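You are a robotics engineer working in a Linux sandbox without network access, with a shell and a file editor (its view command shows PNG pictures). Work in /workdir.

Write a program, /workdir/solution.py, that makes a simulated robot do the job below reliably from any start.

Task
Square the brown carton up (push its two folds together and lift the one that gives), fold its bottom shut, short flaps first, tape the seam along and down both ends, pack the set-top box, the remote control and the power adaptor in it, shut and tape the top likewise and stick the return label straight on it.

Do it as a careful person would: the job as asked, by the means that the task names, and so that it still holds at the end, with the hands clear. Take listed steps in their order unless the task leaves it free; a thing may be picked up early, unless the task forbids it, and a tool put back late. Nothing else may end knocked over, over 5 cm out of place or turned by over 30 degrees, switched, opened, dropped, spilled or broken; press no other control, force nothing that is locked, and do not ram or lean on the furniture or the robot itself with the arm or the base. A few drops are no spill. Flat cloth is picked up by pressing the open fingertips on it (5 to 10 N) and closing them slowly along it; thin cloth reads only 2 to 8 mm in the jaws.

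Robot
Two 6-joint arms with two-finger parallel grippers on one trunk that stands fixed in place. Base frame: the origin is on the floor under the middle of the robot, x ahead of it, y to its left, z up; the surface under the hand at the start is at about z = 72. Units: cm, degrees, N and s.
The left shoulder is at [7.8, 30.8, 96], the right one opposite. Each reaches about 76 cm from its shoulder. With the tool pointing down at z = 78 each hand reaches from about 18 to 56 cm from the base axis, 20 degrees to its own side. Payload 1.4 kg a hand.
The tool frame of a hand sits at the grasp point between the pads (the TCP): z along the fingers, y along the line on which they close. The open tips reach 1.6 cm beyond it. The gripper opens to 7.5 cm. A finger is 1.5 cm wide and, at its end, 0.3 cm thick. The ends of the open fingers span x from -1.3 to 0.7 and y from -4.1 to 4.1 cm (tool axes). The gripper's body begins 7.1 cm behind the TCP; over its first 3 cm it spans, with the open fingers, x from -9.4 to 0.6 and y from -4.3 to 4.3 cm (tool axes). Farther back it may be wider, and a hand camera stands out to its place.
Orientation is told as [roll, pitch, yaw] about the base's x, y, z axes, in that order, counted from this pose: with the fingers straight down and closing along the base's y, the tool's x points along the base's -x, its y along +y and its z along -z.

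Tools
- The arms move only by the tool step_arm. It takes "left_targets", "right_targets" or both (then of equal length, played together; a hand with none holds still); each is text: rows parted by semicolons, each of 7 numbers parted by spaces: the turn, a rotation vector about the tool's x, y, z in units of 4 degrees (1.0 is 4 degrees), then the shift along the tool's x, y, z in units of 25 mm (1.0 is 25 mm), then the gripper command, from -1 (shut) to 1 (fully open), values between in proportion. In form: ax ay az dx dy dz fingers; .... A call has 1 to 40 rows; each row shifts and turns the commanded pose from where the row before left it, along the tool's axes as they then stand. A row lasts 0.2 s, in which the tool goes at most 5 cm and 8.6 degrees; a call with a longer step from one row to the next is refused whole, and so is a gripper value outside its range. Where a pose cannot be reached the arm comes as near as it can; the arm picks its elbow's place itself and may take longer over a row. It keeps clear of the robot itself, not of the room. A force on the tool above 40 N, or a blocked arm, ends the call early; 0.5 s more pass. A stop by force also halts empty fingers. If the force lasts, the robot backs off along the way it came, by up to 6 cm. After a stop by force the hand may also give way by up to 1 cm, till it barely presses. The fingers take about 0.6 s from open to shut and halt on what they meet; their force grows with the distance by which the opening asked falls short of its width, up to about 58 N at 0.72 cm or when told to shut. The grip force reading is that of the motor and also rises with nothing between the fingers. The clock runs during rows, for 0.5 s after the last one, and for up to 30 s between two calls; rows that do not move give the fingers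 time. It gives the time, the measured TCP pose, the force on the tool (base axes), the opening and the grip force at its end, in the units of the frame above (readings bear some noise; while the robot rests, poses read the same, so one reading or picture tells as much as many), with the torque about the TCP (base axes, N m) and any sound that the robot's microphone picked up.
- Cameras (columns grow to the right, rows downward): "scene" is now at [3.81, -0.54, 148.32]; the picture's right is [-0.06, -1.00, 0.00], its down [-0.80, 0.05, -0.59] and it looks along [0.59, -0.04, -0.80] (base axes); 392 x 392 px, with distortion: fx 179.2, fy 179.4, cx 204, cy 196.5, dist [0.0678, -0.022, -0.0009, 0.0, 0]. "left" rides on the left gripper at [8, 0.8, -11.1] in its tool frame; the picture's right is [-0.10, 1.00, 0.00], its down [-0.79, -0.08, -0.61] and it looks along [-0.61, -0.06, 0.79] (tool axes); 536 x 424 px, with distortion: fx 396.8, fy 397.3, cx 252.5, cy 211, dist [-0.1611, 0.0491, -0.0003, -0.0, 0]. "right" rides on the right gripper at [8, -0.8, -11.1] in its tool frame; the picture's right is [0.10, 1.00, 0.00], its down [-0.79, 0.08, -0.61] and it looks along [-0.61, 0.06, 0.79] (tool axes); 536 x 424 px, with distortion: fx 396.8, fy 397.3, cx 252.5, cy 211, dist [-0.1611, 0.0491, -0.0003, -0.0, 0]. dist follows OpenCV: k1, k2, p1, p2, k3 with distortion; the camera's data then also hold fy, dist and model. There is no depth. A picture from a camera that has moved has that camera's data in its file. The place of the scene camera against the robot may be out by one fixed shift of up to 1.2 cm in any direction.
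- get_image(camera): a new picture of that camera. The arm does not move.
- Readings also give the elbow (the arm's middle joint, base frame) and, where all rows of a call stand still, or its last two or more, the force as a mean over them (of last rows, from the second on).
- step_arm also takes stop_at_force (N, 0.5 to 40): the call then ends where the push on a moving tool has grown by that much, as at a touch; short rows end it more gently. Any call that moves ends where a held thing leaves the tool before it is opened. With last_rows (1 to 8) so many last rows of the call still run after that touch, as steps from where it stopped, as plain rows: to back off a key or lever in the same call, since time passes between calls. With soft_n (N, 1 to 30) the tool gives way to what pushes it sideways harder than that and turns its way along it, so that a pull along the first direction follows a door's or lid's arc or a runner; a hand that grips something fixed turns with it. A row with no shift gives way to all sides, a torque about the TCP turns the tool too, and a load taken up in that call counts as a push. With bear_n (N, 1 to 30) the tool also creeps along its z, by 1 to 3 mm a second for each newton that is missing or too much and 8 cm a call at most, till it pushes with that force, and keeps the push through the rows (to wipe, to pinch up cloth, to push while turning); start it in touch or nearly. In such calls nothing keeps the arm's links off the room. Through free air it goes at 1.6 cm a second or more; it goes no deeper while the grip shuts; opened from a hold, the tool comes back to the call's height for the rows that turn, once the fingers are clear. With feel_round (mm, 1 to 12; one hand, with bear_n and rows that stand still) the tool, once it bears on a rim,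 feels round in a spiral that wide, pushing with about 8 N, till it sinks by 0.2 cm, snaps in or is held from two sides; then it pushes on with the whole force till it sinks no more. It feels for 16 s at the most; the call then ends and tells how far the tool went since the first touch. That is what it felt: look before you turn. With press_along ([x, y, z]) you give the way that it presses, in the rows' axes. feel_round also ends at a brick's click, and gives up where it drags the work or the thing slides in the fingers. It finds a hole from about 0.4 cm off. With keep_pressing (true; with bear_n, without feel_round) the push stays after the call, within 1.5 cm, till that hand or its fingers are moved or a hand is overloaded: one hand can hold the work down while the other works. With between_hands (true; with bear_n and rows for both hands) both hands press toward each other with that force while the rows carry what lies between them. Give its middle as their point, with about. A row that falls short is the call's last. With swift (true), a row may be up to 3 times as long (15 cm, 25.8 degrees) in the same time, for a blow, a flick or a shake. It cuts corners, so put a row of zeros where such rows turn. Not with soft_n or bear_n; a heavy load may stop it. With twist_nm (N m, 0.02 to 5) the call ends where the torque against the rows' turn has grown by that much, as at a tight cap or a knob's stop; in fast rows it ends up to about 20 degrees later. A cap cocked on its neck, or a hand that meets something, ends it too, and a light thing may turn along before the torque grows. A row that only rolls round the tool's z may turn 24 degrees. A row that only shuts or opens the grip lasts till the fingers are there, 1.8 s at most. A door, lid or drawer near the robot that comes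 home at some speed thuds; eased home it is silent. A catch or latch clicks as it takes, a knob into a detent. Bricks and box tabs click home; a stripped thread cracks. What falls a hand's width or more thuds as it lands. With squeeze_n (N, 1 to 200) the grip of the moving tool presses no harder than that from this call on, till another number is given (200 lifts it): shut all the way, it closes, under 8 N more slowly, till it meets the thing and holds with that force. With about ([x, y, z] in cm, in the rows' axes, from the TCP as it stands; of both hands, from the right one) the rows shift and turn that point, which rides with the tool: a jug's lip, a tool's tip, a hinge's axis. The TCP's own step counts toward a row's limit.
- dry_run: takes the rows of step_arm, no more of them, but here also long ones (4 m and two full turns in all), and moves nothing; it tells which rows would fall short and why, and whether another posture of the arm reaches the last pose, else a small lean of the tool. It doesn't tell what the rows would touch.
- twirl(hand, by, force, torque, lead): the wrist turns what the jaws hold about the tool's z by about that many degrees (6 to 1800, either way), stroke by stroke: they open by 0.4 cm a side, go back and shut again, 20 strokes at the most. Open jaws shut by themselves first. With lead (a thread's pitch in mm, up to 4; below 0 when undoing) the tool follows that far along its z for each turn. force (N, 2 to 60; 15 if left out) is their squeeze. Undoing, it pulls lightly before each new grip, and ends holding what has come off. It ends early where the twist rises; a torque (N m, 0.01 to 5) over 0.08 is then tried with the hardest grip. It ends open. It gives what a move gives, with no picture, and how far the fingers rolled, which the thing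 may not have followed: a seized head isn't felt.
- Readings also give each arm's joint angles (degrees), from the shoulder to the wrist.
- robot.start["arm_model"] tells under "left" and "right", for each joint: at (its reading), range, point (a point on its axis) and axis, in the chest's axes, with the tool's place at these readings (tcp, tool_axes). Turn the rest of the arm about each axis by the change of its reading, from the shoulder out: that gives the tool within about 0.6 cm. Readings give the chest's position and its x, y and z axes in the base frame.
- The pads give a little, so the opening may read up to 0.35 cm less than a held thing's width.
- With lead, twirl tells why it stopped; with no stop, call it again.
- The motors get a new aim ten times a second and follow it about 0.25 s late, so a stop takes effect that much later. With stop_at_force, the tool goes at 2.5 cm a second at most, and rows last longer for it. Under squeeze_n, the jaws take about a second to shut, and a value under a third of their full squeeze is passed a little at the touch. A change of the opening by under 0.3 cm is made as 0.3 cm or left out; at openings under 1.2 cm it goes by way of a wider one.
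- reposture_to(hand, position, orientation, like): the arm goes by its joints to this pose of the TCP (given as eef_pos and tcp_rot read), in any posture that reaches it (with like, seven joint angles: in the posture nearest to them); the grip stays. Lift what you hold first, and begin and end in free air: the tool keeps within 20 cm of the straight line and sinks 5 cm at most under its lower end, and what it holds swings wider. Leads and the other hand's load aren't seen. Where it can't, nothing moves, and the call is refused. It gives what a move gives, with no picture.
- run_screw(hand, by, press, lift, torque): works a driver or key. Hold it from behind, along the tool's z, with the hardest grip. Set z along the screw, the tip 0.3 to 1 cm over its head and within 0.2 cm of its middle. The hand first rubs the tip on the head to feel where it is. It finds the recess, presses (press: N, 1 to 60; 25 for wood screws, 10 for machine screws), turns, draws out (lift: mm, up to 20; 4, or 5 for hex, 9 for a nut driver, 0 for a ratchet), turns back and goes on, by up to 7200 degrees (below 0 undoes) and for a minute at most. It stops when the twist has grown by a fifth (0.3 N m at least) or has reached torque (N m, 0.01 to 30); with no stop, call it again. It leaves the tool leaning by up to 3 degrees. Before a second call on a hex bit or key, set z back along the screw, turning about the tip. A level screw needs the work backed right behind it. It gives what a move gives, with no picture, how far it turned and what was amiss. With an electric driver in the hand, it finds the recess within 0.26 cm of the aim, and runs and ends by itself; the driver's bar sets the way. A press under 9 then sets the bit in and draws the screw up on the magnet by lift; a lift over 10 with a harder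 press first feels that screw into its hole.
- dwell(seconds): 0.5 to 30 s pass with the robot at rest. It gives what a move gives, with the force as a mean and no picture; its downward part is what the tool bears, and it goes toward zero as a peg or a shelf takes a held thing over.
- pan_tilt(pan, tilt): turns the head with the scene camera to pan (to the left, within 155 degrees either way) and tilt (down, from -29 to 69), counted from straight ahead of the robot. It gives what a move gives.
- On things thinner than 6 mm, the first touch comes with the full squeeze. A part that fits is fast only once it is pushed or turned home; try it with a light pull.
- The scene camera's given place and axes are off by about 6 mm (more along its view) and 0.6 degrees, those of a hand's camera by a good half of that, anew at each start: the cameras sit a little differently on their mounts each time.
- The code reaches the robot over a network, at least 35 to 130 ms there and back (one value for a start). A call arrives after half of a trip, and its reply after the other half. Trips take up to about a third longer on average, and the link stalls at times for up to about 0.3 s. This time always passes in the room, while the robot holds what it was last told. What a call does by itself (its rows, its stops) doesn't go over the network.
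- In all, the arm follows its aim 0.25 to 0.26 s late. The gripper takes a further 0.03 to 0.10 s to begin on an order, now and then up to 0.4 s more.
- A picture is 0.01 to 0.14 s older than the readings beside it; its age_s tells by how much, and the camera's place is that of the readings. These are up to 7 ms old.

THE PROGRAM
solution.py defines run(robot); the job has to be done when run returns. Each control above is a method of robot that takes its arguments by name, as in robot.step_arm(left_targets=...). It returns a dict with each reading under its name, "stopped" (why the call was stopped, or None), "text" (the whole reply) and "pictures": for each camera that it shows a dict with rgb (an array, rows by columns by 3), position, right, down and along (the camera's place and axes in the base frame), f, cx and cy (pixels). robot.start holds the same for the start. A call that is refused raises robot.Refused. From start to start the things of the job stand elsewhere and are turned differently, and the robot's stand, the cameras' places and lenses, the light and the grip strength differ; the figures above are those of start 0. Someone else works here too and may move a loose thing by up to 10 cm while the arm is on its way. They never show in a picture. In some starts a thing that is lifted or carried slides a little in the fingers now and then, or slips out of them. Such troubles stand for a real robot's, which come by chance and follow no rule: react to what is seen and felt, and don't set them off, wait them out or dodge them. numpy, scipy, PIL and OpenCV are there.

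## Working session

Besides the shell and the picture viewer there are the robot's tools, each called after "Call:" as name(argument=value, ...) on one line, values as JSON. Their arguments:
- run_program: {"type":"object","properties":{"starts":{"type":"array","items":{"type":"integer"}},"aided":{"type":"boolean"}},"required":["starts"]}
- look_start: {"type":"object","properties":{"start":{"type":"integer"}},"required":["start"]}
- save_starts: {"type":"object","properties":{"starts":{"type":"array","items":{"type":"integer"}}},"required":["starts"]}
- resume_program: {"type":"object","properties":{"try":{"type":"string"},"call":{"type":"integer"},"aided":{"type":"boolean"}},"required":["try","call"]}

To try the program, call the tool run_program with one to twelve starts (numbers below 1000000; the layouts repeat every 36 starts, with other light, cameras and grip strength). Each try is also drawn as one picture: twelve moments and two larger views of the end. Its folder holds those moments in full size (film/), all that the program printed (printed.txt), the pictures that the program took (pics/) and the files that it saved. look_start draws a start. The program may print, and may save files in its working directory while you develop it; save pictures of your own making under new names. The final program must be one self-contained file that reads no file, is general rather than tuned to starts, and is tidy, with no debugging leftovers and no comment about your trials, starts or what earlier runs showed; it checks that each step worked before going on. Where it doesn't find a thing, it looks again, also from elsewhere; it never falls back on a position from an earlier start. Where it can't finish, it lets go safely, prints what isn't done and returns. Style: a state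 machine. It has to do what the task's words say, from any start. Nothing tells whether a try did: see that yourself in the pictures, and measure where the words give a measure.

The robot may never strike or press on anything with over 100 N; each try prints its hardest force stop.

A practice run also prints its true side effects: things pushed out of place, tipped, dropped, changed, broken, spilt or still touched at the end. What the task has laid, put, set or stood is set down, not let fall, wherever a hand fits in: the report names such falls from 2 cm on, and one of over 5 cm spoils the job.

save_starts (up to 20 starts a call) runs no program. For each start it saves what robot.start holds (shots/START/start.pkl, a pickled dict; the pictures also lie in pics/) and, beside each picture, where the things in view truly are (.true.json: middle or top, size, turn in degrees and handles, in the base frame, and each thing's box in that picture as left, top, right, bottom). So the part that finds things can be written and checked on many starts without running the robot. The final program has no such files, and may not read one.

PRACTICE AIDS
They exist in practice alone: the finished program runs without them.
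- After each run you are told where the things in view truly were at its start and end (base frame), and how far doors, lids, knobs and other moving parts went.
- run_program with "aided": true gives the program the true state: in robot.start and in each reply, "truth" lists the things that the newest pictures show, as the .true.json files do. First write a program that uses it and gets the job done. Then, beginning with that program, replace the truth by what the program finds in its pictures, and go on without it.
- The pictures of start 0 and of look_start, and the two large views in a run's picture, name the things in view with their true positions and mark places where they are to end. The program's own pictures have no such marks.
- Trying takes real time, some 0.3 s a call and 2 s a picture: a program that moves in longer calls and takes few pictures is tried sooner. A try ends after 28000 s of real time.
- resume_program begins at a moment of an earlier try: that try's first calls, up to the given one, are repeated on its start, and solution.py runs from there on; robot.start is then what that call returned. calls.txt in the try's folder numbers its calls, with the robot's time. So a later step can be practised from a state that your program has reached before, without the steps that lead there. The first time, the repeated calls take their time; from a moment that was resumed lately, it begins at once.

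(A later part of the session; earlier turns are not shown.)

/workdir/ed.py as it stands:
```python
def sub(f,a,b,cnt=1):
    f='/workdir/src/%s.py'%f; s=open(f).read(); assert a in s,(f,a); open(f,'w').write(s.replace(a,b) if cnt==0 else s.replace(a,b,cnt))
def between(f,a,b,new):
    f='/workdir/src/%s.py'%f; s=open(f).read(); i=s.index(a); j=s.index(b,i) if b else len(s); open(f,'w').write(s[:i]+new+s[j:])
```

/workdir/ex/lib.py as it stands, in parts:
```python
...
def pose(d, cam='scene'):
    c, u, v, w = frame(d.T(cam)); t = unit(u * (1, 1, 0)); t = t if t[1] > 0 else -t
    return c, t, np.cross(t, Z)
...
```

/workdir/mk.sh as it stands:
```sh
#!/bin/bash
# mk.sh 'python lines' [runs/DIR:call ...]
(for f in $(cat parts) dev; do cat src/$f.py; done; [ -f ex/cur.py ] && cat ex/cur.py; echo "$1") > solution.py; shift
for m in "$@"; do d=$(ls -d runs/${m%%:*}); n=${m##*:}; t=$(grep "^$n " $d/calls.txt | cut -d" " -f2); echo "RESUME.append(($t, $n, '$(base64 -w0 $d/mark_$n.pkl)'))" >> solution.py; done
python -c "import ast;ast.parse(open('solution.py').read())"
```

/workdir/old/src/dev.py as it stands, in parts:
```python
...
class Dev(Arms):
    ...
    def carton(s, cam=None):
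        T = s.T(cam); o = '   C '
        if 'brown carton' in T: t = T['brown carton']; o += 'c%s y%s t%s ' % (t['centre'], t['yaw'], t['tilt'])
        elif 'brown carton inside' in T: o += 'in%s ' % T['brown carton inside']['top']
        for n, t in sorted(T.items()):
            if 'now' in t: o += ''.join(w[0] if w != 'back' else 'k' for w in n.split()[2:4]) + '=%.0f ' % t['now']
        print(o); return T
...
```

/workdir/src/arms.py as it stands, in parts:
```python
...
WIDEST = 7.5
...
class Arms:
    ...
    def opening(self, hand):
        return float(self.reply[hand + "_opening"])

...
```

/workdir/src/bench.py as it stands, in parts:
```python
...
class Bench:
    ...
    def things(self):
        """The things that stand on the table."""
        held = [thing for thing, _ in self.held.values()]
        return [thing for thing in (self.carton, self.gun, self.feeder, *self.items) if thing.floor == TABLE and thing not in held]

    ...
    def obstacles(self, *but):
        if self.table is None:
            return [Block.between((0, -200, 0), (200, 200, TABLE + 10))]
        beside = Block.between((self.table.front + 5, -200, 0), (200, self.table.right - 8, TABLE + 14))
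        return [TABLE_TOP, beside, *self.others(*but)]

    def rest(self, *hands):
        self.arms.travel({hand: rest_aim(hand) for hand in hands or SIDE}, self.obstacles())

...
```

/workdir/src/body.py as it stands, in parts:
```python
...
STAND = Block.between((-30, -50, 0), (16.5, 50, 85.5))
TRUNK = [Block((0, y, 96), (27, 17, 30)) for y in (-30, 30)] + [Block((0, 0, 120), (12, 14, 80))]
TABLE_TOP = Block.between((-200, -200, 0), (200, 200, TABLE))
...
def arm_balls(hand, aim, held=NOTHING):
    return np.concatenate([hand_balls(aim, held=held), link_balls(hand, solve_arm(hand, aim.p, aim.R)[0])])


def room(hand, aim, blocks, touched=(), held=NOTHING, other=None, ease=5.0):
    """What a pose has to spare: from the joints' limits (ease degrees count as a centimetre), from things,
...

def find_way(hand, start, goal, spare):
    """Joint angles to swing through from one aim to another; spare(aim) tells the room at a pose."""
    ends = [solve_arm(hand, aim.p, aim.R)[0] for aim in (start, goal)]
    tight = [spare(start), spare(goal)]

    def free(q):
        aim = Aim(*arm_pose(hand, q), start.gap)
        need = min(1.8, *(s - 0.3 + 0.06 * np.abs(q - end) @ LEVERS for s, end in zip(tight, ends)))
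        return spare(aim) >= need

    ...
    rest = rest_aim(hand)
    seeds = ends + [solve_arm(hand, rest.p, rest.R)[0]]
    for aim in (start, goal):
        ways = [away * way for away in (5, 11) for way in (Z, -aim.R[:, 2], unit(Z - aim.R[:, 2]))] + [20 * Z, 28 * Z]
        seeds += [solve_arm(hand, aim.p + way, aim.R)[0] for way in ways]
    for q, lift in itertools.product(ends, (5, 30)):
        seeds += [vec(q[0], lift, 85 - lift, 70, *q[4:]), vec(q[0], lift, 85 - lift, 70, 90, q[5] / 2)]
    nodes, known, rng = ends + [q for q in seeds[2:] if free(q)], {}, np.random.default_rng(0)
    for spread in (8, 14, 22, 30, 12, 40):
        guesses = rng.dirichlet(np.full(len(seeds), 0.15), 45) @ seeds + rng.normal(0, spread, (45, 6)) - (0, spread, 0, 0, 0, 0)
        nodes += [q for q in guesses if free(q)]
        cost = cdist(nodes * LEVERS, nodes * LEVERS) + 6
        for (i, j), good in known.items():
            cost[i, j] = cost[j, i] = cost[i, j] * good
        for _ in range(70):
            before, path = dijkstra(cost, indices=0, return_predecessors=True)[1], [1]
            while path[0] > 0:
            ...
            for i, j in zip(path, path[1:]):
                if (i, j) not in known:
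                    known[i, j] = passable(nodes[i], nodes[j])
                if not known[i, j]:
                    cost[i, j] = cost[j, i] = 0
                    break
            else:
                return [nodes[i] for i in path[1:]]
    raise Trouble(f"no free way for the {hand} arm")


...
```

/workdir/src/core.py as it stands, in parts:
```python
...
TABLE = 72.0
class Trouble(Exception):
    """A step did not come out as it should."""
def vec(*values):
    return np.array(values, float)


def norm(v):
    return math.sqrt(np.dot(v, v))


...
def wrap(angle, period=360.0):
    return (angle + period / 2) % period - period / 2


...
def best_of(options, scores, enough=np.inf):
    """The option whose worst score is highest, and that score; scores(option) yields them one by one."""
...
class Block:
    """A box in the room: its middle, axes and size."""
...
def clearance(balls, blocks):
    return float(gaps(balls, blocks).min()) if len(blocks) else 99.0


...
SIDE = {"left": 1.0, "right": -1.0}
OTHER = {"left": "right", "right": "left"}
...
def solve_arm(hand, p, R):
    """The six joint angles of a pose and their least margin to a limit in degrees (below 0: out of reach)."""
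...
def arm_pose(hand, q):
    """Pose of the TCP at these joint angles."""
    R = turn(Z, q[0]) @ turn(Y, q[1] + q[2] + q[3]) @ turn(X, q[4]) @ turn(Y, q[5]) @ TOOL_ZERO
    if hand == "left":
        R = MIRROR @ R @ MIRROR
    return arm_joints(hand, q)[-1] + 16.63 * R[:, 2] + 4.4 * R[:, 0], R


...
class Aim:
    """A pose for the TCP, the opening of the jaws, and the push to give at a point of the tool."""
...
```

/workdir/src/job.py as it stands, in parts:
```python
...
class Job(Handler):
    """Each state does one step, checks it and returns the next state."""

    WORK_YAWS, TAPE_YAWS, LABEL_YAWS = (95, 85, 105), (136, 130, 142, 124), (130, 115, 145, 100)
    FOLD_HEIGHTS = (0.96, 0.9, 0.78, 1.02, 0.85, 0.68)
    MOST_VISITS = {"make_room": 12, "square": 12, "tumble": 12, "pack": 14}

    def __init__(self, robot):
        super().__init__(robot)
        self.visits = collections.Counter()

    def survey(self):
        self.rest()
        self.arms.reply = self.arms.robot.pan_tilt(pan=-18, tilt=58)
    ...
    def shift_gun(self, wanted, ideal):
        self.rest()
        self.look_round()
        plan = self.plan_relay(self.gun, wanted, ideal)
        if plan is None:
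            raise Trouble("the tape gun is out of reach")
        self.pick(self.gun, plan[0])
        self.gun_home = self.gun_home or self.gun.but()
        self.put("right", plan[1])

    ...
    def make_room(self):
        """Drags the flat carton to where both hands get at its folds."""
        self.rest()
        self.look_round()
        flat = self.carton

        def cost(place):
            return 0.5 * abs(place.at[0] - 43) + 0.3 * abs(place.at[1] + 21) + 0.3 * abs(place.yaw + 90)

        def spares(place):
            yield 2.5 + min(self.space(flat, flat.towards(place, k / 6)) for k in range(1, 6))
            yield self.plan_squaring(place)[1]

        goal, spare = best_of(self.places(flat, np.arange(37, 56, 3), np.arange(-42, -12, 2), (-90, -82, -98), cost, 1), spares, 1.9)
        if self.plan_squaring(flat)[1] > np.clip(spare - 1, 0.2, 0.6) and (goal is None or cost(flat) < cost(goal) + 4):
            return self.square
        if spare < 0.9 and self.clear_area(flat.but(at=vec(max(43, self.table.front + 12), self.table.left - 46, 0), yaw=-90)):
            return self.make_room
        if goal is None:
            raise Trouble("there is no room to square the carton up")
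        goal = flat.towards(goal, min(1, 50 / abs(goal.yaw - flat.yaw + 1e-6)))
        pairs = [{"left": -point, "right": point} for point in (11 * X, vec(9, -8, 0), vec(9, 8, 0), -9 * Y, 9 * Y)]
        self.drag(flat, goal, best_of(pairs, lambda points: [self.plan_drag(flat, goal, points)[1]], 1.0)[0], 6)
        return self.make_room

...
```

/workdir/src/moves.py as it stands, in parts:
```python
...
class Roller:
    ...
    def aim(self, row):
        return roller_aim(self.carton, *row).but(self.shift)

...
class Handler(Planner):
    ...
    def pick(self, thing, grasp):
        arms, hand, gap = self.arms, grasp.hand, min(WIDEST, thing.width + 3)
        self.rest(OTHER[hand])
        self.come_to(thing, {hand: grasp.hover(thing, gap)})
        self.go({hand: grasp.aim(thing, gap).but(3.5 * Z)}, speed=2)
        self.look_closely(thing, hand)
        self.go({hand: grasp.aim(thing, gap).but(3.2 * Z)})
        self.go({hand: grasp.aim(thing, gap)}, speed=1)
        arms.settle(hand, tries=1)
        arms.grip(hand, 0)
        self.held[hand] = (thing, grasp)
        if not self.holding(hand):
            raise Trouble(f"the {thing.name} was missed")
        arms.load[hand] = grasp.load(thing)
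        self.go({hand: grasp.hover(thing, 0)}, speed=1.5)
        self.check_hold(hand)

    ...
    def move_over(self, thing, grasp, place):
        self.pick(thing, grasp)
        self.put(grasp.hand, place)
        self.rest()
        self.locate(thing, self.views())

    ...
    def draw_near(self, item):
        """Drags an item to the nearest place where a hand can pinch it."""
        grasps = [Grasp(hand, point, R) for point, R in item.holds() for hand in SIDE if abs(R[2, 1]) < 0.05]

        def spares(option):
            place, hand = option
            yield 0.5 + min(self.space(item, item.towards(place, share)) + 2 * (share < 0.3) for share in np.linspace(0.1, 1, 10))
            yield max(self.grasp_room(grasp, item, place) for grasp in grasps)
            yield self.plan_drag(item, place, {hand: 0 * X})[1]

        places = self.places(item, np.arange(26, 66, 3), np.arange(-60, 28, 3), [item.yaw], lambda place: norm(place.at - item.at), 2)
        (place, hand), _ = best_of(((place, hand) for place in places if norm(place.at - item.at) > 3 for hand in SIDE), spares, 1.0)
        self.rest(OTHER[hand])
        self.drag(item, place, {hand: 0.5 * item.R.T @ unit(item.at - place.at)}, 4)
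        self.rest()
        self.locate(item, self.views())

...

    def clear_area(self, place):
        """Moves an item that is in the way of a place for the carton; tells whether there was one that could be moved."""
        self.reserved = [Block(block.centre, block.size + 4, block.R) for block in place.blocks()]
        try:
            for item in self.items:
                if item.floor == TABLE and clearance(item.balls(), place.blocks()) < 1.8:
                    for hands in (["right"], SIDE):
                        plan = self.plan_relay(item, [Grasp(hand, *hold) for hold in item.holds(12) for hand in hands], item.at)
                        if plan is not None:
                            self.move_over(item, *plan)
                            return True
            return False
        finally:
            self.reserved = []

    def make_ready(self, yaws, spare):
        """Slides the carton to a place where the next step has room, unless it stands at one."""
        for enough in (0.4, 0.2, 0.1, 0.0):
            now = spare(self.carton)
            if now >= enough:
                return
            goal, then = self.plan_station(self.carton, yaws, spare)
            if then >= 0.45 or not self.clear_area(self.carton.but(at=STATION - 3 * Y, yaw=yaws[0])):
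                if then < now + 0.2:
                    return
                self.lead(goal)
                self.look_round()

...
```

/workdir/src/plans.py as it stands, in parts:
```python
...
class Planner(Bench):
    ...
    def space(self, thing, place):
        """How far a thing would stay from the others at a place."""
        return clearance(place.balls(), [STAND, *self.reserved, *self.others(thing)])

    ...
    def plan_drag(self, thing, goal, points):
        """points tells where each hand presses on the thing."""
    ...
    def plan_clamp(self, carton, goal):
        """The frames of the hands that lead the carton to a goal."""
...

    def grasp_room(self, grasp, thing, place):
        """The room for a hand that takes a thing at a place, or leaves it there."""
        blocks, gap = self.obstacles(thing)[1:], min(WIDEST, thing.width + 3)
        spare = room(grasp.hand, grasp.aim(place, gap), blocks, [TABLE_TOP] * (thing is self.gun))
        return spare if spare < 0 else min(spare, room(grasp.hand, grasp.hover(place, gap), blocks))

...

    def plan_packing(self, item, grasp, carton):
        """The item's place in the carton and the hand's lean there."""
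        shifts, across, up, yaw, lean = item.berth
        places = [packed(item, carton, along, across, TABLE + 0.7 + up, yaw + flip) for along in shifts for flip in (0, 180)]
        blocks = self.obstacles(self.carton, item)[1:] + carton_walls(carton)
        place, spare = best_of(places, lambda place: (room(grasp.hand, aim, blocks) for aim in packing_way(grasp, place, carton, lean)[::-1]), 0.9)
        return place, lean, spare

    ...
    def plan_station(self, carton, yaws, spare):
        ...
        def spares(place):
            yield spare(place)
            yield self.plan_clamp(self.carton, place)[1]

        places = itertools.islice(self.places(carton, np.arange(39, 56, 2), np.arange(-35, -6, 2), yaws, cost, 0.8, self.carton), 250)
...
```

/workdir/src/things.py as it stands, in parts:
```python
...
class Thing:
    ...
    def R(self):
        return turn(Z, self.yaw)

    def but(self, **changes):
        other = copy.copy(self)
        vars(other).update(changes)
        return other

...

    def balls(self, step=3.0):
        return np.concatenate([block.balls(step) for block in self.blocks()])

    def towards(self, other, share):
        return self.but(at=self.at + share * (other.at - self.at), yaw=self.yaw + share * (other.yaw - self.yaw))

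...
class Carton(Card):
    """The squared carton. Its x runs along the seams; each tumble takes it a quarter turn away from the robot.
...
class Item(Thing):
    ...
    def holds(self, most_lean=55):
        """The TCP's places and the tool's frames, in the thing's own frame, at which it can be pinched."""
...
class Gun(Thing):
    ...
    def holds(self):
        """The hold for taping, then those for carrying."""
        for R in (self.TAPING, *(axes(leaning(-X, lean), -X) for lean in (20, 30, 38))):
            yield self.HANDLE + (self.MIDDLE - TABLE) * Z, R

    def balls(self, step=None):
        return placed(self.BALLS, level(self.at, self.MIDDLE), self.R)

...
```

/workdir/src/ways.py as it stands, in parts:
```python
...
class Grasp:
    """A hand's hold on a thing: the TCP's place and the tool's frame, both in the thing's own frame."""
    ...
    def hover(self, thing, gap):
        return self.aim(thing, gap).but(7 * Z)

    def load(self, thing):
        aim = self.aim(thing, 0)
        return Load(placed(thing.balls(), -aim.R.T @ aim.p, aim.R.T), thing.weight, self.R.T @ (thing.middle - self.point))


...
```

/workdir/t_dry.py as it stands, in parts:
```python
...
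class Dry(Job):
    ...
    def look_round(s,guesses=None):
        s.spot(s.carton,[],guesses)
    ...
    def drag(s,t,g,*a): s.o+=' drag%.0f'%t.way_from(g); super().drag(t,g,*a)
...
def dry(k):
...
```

```bash
cd /workdir && cat > /tmp/e.py <<'E'
from ed import *
between('plans','    def grasp_room','    def plan_packing','''    def grasp_room(self, grasp, thing, place, more=()):
        """The room for a hand that takes a thing at a place, or leaves it there."""
        blocks, gap = [*self.obstacles(thing)[1:], *more], min(WIDEST, thing.width + 3)
        spare = room(grasp.hand, grasp.aim(place, gap), blocks, [TABLE_TOP] * (thing is self.gun))
        return spare if spare < 0 else min(spare, room(grasp.hand, grasp.hover(place, gap), blocks))

    def pinches(self, thing):
        """The grasps that reach a thing where it lies."""
        return [grasp for grasp in (Grasp(hand, *hold) for hold in thing.holds() for hand in SIDE) if self.grasp_room(grasp, thing, thing) > 0.3]

    def plan_relay(self, thing, wanted, ideal):
        """A grasp that reaches a thing, and a place from which one of the wanted grasps can then take it."""
        firsts = self.pinches(thing)
        for gap, spare in ((4, 1.2), (2, 0.6), (1, 0.3)) * bool(firsts):
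            for place in self.places(thing, np.arange(max(26, self.table.front + 4.5), 70, 3), np.arange(-72, 12, 2), range(-180, 180, 15),
                                     lambda place: norm((place.at - ideal) * (0.5, 1, 0)) + abs(wrap(place.yaw - thing.yaw)) / 8, gap):
                if any(self.grasp_room(grasp, thing, place, self.reserved) > spare for grasp in wanted):
                    for grasp in firsts:
                        if self.grasp_room(grasp, thing, place) > spare / 2:
                            return grasp, place
        return None

    def plan_draw(self, item):
        """The nearest place where an item could be pinched, and the hand that can drag it there."""
        grasps = [Grasp(hand, point, R) for point, R in item.holds() for hand in SIDE if abs(R[2, 1]) < 0.05]

        def spares(option):
            place, hand = option
            yield max(self.grasp_room(grasp, item, place) for grasp in grasps)
            yield 0.5 + min(self.space(item, item.towards(place, share)) + 2 * (share < 0.3) for share in np.linspace(0.1, 1, 10))
            yield self.plan_drag(item, place, {hand: 0 * X})[1]

        hands = [hand for hand in SIDE if self.plan_drag(item, item, {hand: 0 * X})[1] > -0.3]
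        places = self.places(item, np.arange(26, 66, 3), np.arange(-60, 28, 3), [item.yaw], lambda place: norm(place.at - item.at), 2)
        return best_of(((place, hand) for place in places if norm(place.at - item.at) > 3 for hand in hands), spares, 1.0)

    def shut_in(self, item, carton):
        """Whether no hand could get at an item with the carton standing there."""
        later = copy.copy(self)
        later.carton = carton
        return not later.pinches(item) and later.plan_draw(item)[1] < 0.5

''')
sub('plans','''            yield spare(place)
            yield self.plan_clamp(self.carton, place)[1]
''','''            yield self.plan_clamp(self.carton, place)[1] + 0.3
            yield spare(place)
''')
between('moves','''        grasps = [Grasp(hand, point, R) for point, R in item.holds() for hand in SIDE if''','''        self.rest(OTHER[hand])
        self.drag(item''','''        plan, spare = self.plan_draw(item)
        if spare < -0.3:
            raise Trouble(f"the {item.name} is out of reach")
        place, hand = plan
''')
between('moves','    def clear_area','    def make_ready','''    def move_clear(self, item, blocks):
        """Sets an item where it is clear of some blocks and can be taken later; tells whether that could be done."""
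        self.reserved = blocks
        plans = (self.plan_relay(item, [Grasp(hand, *hold) for hold in item.holds(12) for hand in hands], item.at) for hands in (["right"], SIDE))
        plan = next(filter(None, plans), None)
        self.reserved = []
        if plan is not None:
            self.move_over(item, *plan)
        return plan is not None

    def clear_area(self, place):
        """Moves an item that is in the way of a place for the carton; tells whether there was one that could be moved."""
        area = [Block(block.centre, block.size + 4, block.R) for block in place.blocks()]
        return any(item.floor == TABLE and clearance(item.balls(), area) < 0 and self.move_clear(item, area) for item in self.items)

    def bring_out(self):
        """Moves an item that the upright carton would shut in; tells whether there was one that could be moved."""
        upright = Carton(vec(max(43, self.table.front + 11), -17, 0), 90).but(tumbles=3, known=True, LENGTH=26, WIDTH=20)
        for item in self.items:
            if self.shut_in(item, upright):
                if self.move_clear(item, upright.blocks()):
                    return True
                if not self.pinches(item) and self.plan_draw(item)[1] > 0:
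                    self.draw_near(item)
                    return True
        return False

''')
sub('job','''        self.look_round()
        flat = self.carton

        def cost''','''        self.look_round()
        flat = self.carton
        if self.bring_out():
            return self.make_room

        def cost''')
sub('job','"make_room": 12','"make_room": 16')
E
python - < /tmp/e.py; export OMP_NUM_THREADS=1 OPENBLAS_NUM_THREADS=1
(python t_dry.py 9 25 16 35 0 2 4 6 8 10 12 14 18 20 22 24 26 28 > /tmp/dry0.txt 2>&1 &) ; (python t_dry.py 27 17 19 21 1 3 5 7 11 13 15 23 29 30 31 32 33 34 > /tmp/dry1.txt 2>&1 &); sleep 420; cat /tmp/dry0.txt /tmp/dry1.txt | cut -c1-420
```

```text
9  R30/2.5| R25/2.5>35,10| R0/1.5>32,-50| drag7||| t45,-15,85/0.5|| R30/0.7| f0.7| s45,-17,136/0.5 f0.9| T1.2 R15/1.5|| t45,-15,95/0.5| t45,-15,85/1.2|| R0/2.5 P0.6| R25/0.8>29,-4 R0/1.0 P0.7| R12/2.5 P0.4|| f0.7| s45,-19,136/0.5 f0.9| T1.2 R15/1.5|| L1.2| ~1.9|| R20/2.5| 59s 883s
25  R38/2.5| drag34| R25/0.8>42,-50| drag11||| t45,-15,85/1.2|| R38/2.4| f0.7| s45,-17,136/0.5 f0.9| T1.2 R15/2.5|| t49,-15,95/0.5| t45,-15,85/1.3|| L40/1.4>39,6 R0/2.5 P0.6| L0/1.4>39,6 R8/1.5 P0.8| R12/2.5 P0.4|| f0.7| s45,-19,136/0.5 f0.9| T1.2 R15/2.5|| L1.2| ~1.9|| R20/1.2| 42s 895s
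16  R38/2.5| R0/2.5>36,-48| R12/1.3>54,-46| R0/2.5>36,-58| R12/2.5>39,-2| R0/2.2>39,-46| R0/2.5>39,-2| R0/2.2>39,-46| R0/2.5>39,-2| R0/2.2>39,-46| R0/2.5>39,-2| R0/2.2>39,-46| R0/2.5>39,-2| R0/2.2>39,-46| R0/2.5>39,-2| R0/2.2>39,-46| R0/2.5>39,-2| R0/2.2>39,-46| R0/2.5>39,-2| R0/2.2>39,-46| R0/2.5>39,-2| R0/2.2>39,-46| R0/2.5>39,-2| R0/2.2>39,-46| R0/2.5>39,-2| R0/2.2>39,-46| R0/2.5>39,-2| R0/2.2>39,-46| R0/2.5>39,-2
35  R38/2.5| R0/2.5>39,-58| drag6||| t45,-15,85/1.1|| R38/2.5| f0.7| s45,-17,136/0.5 f0.9| T1.2 R15/1.4|| t49,-15,95/0.5| t45,-15,85/2.1|| R0/2.2 P0.6| L0/2.3>39,6 R8/1.5 P0.8| L40/0.8>39,6 R12/2.5 P0.4|| f0.7| s45,-19,136/0.5 f0.9| T1.2 R15/1.4|| L1.2| ~1.9|| R38/1.8| 37s 875s
0  R30/2.5| L0/1.1>33,6| drag10||| t43,-17,85/1.0|| R30/2.2| f0.7| s45,-17,136/0.5 f0.9| T1.2 R15/1.6|| t43,-17,95/0.5| t43,-17,85/1.8|| R0/1.9 P0.6| L0/2.5>36,2 R8/1.8 P0.9| drag7 L12/1.2>39,4 R12/1.9 P0.4|| f0.7| s45,-19,136/0.5 f0.9| T1.2 R15/1.6|| L1.2| ~1.9|| R20/2.5| 75s 899s
2  R20/2.5| drag10||| t45,-15,85/1.2|| R20/2.5| f0.7| s45,-17,136/0.5 f0.9| T1.2 R15/1.6|| t45,-15,95/0.5| t45,-15,85/0.8|| R0/1.7 P0.6| L0/1.8>26,2 R12/1.5 TROUBLE pack no free way for the right arm 29s 437s
27  R38/2.5| drag39| drag9||| t45,-15,85/1.2|| R38/2.2| f0.7| s45,-17,136/0.5 f0.9| T1.2 R15/2.4|| t49,-11,95/0.5| t45,-15,85/1.4|| L25/2.2>39,6 R0/2.5 P0.6| L12/2.5>39,6 R8/1.4 P0.8| R12/2.5 P0.4|| f0.7| s45,-19,136/0.4 f0.9| T1.2 R15/2.4|| L1.2| ~1.9|| R20/2.5| 140s 874s
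17  R38/2.5| R0/2.5>39,-60| R25/2.5>54,-56| drag12||| t45,-15,85/0.4|| R30/0.6| f0.7| s45,-17,136/0.5 f0.9| T1.2 R15/2.2|| t45,-15,95/0.5| t45,-15,85/1.2|| R0/0.9 P0.6| R0/1.7 P0.7| R14/1.5 P0.4|| f0.7| s45,-19,136/0.4 f0.9| T1.2 R15/2.5|| L1.2| ~1.9|| R20/2.5| 175s 849s
19  R38/2.5| L0/2.4>33,6| drag10||| t41,-15,85/1.2|| R30/0.6| f0.7| s45,-17,136/0.5 f0.9| T1.2 R15/1.2|| t45,-15,95/0.5| t41,-15,85/1.5|| R8/2.0 P0.4| R14/0.6 P0.8| L55/1.2>33,8 R12/1.5 P0.4|| f0.7| s45,-19,136/0.5 f0.9| T1.2 R15/1.2|| L1.2| ~1.9|| R20/2.5| 53s 862s
```

```bash
cd /workdir && pkill -f t_dry; cat > /tmp/e.py <<'E'
from ed import *
between('moves','    def move_clear','    def make_ready','''    def move_clear(self, item, *places):
        """Sets an item clear of the carton's work place and of other places for it; tells whether that could be done."""
        self.reserved = [block for place in (self.work_place(), *places) for block in place.surroundings()]
        plans = (self.plan_relay(item, [Grasp(hand, *hold) for hold in item.holds(12) for hand in hands], item.at) for hands in (["right"], SIDE))
        plan = next(filter(None, plans), None)
        self.reserved = []
        if plan is not None:
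            self.move_over(item, *plan)
        return plan is not None

    def clear_area(self, place):
        """Moves an item that is in the way of a place for the carton; tells whether there was one that could be moved."""
        return any(item.floor == TABLE and clearance(item.balls(), place.surroundings()) < 0 and self.move_clear(item, place) for item in self.items)

    def bring_out(self, place):
        """Moves an item that the upright carton would shut in, if need be onto another place for the carton."""
        for item in filter(self.shut_in, self.items):
            if self.move_clear(item, place) or self.move_clear(item):
                return True
            if not self.pinches(item) and self.plan_draw(item)[1] > 0:
                self.draw_near(item)
                return True
        return False

''')
between('plans','    def shut_in','    def plan_packing','''    def work_place(self):
        """The upright, open carton where it will stand for packing."""
        return Carton(vec(max(43, self.table.front + 11), -17, 0), 90).but(tumbles=3)

    def shut_in(self, item):
        """Whether no hand could get at an item with the carton at its work place."""
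        later = copy.copy(self)
        later.carton = self.work_place().but(known=True, bulk=self.work_place().roomy_bulk)
        return not later.pinches(item) and later.plan_draw(item)[1] < 0.5

''')
sub('plans','''.but(known=True, bulk=self.work_place().roomy_bulk)''','''.but(known=True, LENGTH=Carton.LENGTH + 3, WIDTH=Carton.WIDTH + 3)''')
sub('things','''    def balls(self, step=3.0):
        return np.concatenate([block.balls(step) for block in self.blocks()])
''','''    def surroundings(self):
        return [Block(block.centre, block.size + 4, block.R) for block in self.blocks()]

    def balls(self, step=3.0):
        return np.concatenate([block.balls(step) for block in self.blocks()])
''')
sub('job','''        flat = self.carton
        if self.bring_out():
''','''        flat = self.carton
        ideal = flat.but(at=vec(max(43, self.table.front + 12), min(-20, self.table.left - 46), 0), yaw=-90)
        if self.bring_out(ideal):
''')
sub('job','''self.clear_area(flat.but(at=vec(max(43, self.table.front + 12), self.table.left - 46, 0), yaw=-90))''','self.clear_area(ideal)')
E
python - < /tmp/e.py; export OMP_NUM_THREADS=1 OPENBLAS_NUM_THREADS=1
(python t_dry.py 16 4 6 8 10 12 14 18 20 22 24 26 28 9 25 35 0 > /tmp/dry0.txt 2>&1 &) ; cat > t_x.py <<'E'
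from t_dry import *
b=dry(2); goals,blocks=b.dbg; A=b.arms
for h,g in goals.items():
    st=A.aim[h]; held=A.load[h].balls; other=A.balls(OTHER[h])
    for a in (st,g): print(h,a.p.round(1),solve_arm(h,a.p,a.R),room(h,a,blocks,held=held,other=other,ease=1.5), [round(clearance(arm_balls(h,a,held),[k]),1) for k in [STAND]+blocks])
print([(t.name[:5], t.at[:2].round(0), round(t.yaw)) for t in b.things()])
E
python t_x.py;  (python t_dry.py 21 1 3 5 7 11 13 15 23 29 30 31 32 33 34 27 17 19 > /tmp/dry1.txt 2>&1 &)
```

```text
2  R20/2.5| drag10||| t45,-15,85/1.2|| R20/2.5| f0.7| s45,-17,136/0.5 f0.9| T1.2 R15/1.6|| t45,-15,95/0.5| t45,-15,85/0.8|| R0/1.7 P0.6| L0/1.8>26,2 R12/1.5 TROUBLE pack no free way for the right arm 31s 437s
right [ 24.3 -50.3  97. ] (array([-48.,   8.,  98.,  72.,  90.,  -0.]), 16.0000000001871) 2.5 [11.2, 23.4, 22.2, 39.0, 24.6, 22.2, 21.2, 28.5, 60.1, 44.6, 52.7]
right [25.9  2.1 81.3] (array([ 46.83,  27.82, 113.35,  35.31,  78.52, 107.18]), 10.816875497822636) 1.4627446209756723 [4.4, 7.5, 53.0, 29.3, 1.8, 48.9, 46.0, 53.5, 19.9, 5.7, 6.4]
[('carto', array([ 45., -15.]), 85), ('tape ', array([ 41., -60.]), 15), ('label', array([58.,  9.]), -9), ('remot', array([26.,  2.]), -60), ('power', array([39.,  6.]), -13)]
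```

```bash
cd /workdir && export OMP_NUM_THREADS=1 OPENBLAS_NUM_THREADS=1; cat >> t_x.py <<'E'
h='right'; g=goals[h]; other=A.balls('left')
for gap in (0, 2.2, 6.8):
  print(gap, A.opening(h), [round(room(h,g.but(u*Z,gap=gap),blocks,other=other,ease=1.5),1) for u in (0,3,6,9,12,15,20,25)])
print([solve_arm(h,g.p+u*Z,g.R)[0].round(0) for u in (6,12,20)])
E
python t_x.py | tail -5; cat /tmp/dry0.txt /tmp/dry1.txt | cut -c1-420
```

```text
[('carto', array([ 45., -15.]), 85), ('tape ', array([ 41., -60.]), 15), ('label', array([58.,  9.]), -9), ('remot', array([26.,  2.]), -60), ('power', array([39.,  6.]), -13)]
0 6.4999875000000005 [1.7, 2.1, 2.5, 2.5, 2.5, 2.5, 2.5, -5.6]
2.2 6.4999875000000005 [1.7, 2.1, 2.5, 2.5, 2.5, 2.5, 2.5, -5.6]
6.8 6.4999875000000005 [1.5, 1.5, 1.9, 2.5, 2.5, 2.5, 2.5, -5.6]
[array([ 47.,  21., 108.,  48.,  79., 107.]), array([ 47.,  17.,  99.,  61.,  79., 107.]), array([ 47.,  16.,  82.,  79.,  79., 107.])]
16  R38/2.5| R0/2.5>36,-60| R12/1.3>42,4| drag24| drag26||| t45,-15,85/1.2|| R38/2.2| f0.7| s45,-17,136/0.5 f0.9| T1.2 R15/2.5|| t45,-15,95/0.5| t45,-15,85/0.6|| R0/2.5 P0.6| R8/0.5 P0.8| R14/1.0 P0.4|| f0.7| s45,-19,136/0.5 f0.9| T1.2 R15/2.5|| L1.2| ~1.9|| R30/2.0| 57s 887s
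```

```bash
cd /workdir && export OMP_NUM_THREADS=1 OPENBLAS_NUM_THREADS=1; cat >> t_x.py <<'E'
q0=solve_arm(h,st.p,st.R)[0]; q1=solve_arm(h,g.p+20*Z,g.R)[0]; q2=solve_arm(h,g.p,g.R)[0]
sp=lambda q: room(h,Aim(*arm_pose(h,q),6.5),blocks,other=other,ease=1.5)
print([round(sp(q0+(q1-q0)*k/12),1) for k in range(13)])
print([round(sp(q1+(q2-q1)*k/12),1) for k in range(13)])
a=Aim(*arm_pose(h,(q0+q1)/2),6.5); print(a.p, [round(clearance(arm_balls(h,a),[k]),1) for k in TRUNK+[STAND]+blocks])
print(A.aim['left'].p, len(A.load[h].balls))
E
python t_x.py | tail -4
```

```text
[2.5, 2.5, 2.5, 2.5, 2.5, 2.5, 2.5, 2.5, 2.5, 2.5, 2.5, 2.5, 2.5]
[2.5, 2.5, 2.5, 2.5, 2.5, 2.5, 2.5, 2.5, 1.8, 1.0, 1.1, 1.3, 1.6]
[ 37.28 -25.13  98.96] [-6.3, 43.3, 19.3, 19.2, 25.0, 42.6, 28.8, 7.8, 36.5, 31.1, 35.4, 34.9, 31.9, 34.2]
[24.28 50.3  96.99] 0
```

```bash
cd /workdir && cat > /tmp/e.py <<'E'
from ed import *
sub('body','''def find_way(hand, start, goal, spare):
    """Joint angles to swing through from one aim to another; spare(aim) tells the room at a pose."""''','''def find_way(hand, start, goal, spare, wanted=1.8):
    """Joint angles to swing through from one aim to another, with the wanted room if it can be had; spare(aim) tells the room at a pose."""''')
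sub('body','need = min(1.8,','need = min(wanted,')
sub('body','''    raise Trouble(f"no free way for the {hand} arm")''','''    if wanted < 0.5:
        raise Trouble(f"no free way for the {hand} arm")
    return find_way(hand, start, goal, spare, wanted - 0.7)''')
sub('body','for spread in (8, 14, 22, 30, 12, 40):','for spread in (8, 14, 24, 36):')
E
python - < /tmp/e.py; sleep 500; cat /tmp/dry0.txt /tmp/dry1.txt | cut -c1-420 | sed 's/| L1.2| ~1.9||/L/; s/f0.7| s45,-1[79],136\/0.[45] f0.9| T1.2/FT/g'
```

```text
16  R38/2.5| R0/2.5>36,-60| R12/1.3>42,4| drag24| drag26||| t45,-15,85/1.2|| R38/2.2| FT R15/2.5|| t45,-15,95/0.5| t45,-15,85/0.6|| R0/2.5 P0.6| R8/0.5 P0.8| R14/1.0 P0.4|| FT R15/2.5|L R30/2.0| 57s 887s
4  R38/2.5| drag11||| t45,-15,85/0.5|| R30/0.4| FT R15/1.4|| t45,-15,95/0.5| t45,-15,85/1.2|| L0/2.5>35,8 R0/1.4 P0.6| L12/1.7>35,8 R0/2.5 P0.7| R14/0.6 P0.4|| FT R15/1.4|L R20/2.5| 56s 864s
6  R20/2.5| R40/0.7>36,-50| drag10||| t45,-15,85/1.2|| R20/2.5| FT R15/2.4|| t45,-15,95/0.5| t45,-15,85/1.3|| L0/2.1>30,2 R0/2.5 P0.6| L8/2.5>36,4 R8/1.4 P0.9| R12/2.5 P0.4|| f0.7| s43,-23,130/0.5 f0.9| T0.6 R15/2.4|| L1.2| ~2.0|| R20/2.5| 183s 879s
8  R30/2.5| R12/0.7>35,-60| drag7||| t43,-17,85/1.0|| R30/1.8| FT R15/2.5|| t45,-17,95/0.5| t43,-17,85/1.5|| R0/1.4 P0.6| L8/2.5>38,2 R8/1.5 P0.9| R12/2.0 P0.4|| f0.7| s45,-19,136/0.5 f0.9| T1.1 R15/2.5|| L0.8| ~1.9|| R20/2.5| 59s 857s
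10  R20/2.5| drag12||| t45,-15,85/1.2|| R20/0.9| FT R15/1.7|| t45,-15,95/0.5| t45,-15,85/2.1|| L0/0.8>34,8 R0/2.4 P0.6| L12/0.3>34,6 R0/2.4 P0.7| L8/2.5>37,4 R14/1.4 P0.4|| FT R15/1.7|| L1.0| ~1.9|| R20/2.5| 53s 879s
12  R38/2.5| drag9||| t45,-15,85/0.7|| R38/1.8| FT R15/1.6|| t49,-15,95/0.5| t45,-15,85/2.1|| L25/0.7>39,6 R0/2.5 P0.6| L25/1.0>39,6 R8/1.4 P0.8| L25/2.5>39,8 R12/1.5 P0.4|| FT R15/1.6|L R30/2.2| 38s 878s
14  R20/2.5| drag4||| t43,-17,85/0.5|| R20/2.5| FT R15/1.8|| t45,-15,95/0.5| t45,-15,85/1.1|| R0/1.9 P0.6| L0/2.5>32,2 R8/1.7 P0.9| R14/0.5 P0.4|| FT R15/1.8|| L0.9| ~1.9|| R20/2.5| 54s 835s
18  R20/2.5| drag21||| t45,-15,85/1.2|| R20/2.4| FT R15/1.5|| t47,-15,95/0.5| t45,-15,85/1.5|| L0/2.5>36,6 R0/2.5 P0.6| L8/2.5>36,4 R8/1.4 P0.9| L12/0.6>36,6 R14/1.3 P0.4|| f0.7| s43,-25,130/0.5 f0.9| T0.9 R15/1.5|| L0.8| ~1.4 ~1.1|| R20/2.5| 160s 882s
21  R38/2.5| R0/0.5>45,-58| drag12||| t45,-15,85/1.2|| R38/1.5| FT R15/1.4|| t49,-11,95/0.5| t45,-15,85/1.4|| R0/1.3 P0.6| L0/2.5>39,6 R8/1.5 P0.8| L55/0.6>39,8 R12/1.4 P0.4|| f0.7| s45,-9,142/0.5 s47,-11,142/0.5 f1.0| T0.5 R15/1.4|| L1.0| ~1.9|| R20/2.5| 188s 892s
1  R20/2.5| drag15||| t43,-17,85/0.5|| R20/2.5| FT R15/1.5|| t45,-15,95/0.5| t45,-15,85/1.0|| R0/0.8 P0.6| drag3 R25/2.1>32,2 R0/2.5 P0.7| L8/1.8>38,4 R14/1.3 P0.4|| FT R15/1.5|L R20/2.5| 55s 873s
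3  R20/2.5| drag10||| t45,-15,85/1.2|| R20/0.9| FT R15/1.7|| t45,-15,95/0.5| t45,-15,85/2.1|| L0/2.5>37,6 R0/2.1 P0.6| L8/2.5>37,4 R8/1.5 P0.9| L12/1.1>34,6 R12/1.8 P0.4|| FT R15/1.7|L R20/2.5| 52s 875s
5  R38/1.5| drag20||| t45,-15,85/1.0|| R38/2.5| FT R15/1.6|| t45,-15,95/0.5| t45,-15,85/1.5|| drag3 L25/1.3>34,4 R0/1.3 P0.6| R14/0.2 P0.8| drag5 L14/2.5>38,4 R14/1.3 P0.4|| FT R15/1.6|| L1.1| ~1.8 ~1.4|| R20/2.5| 48s 894s
7  R38/2.5| drag11||| t47,-11,85/1.2|| R38/2.0| f0.7| s47,-15,136/0.5 f1.0| T0.5 R15/1.7|| t51,-11,95/0.5| t45,-15,85/2.1|| R12/0.5>40,6 R0/2.5 P0.6| L25/1.2>40,6 R8/1.5 P0.8| L55/1.7>40,8 R12/1.3 P0.4|| FT R15/1.7|L R20/2.5| 209s 888s
```

```bash
cd /workdir && ./mk.sh "MOST_TROUBLES=3; AWAY=False"
```

```text
(no output)
```

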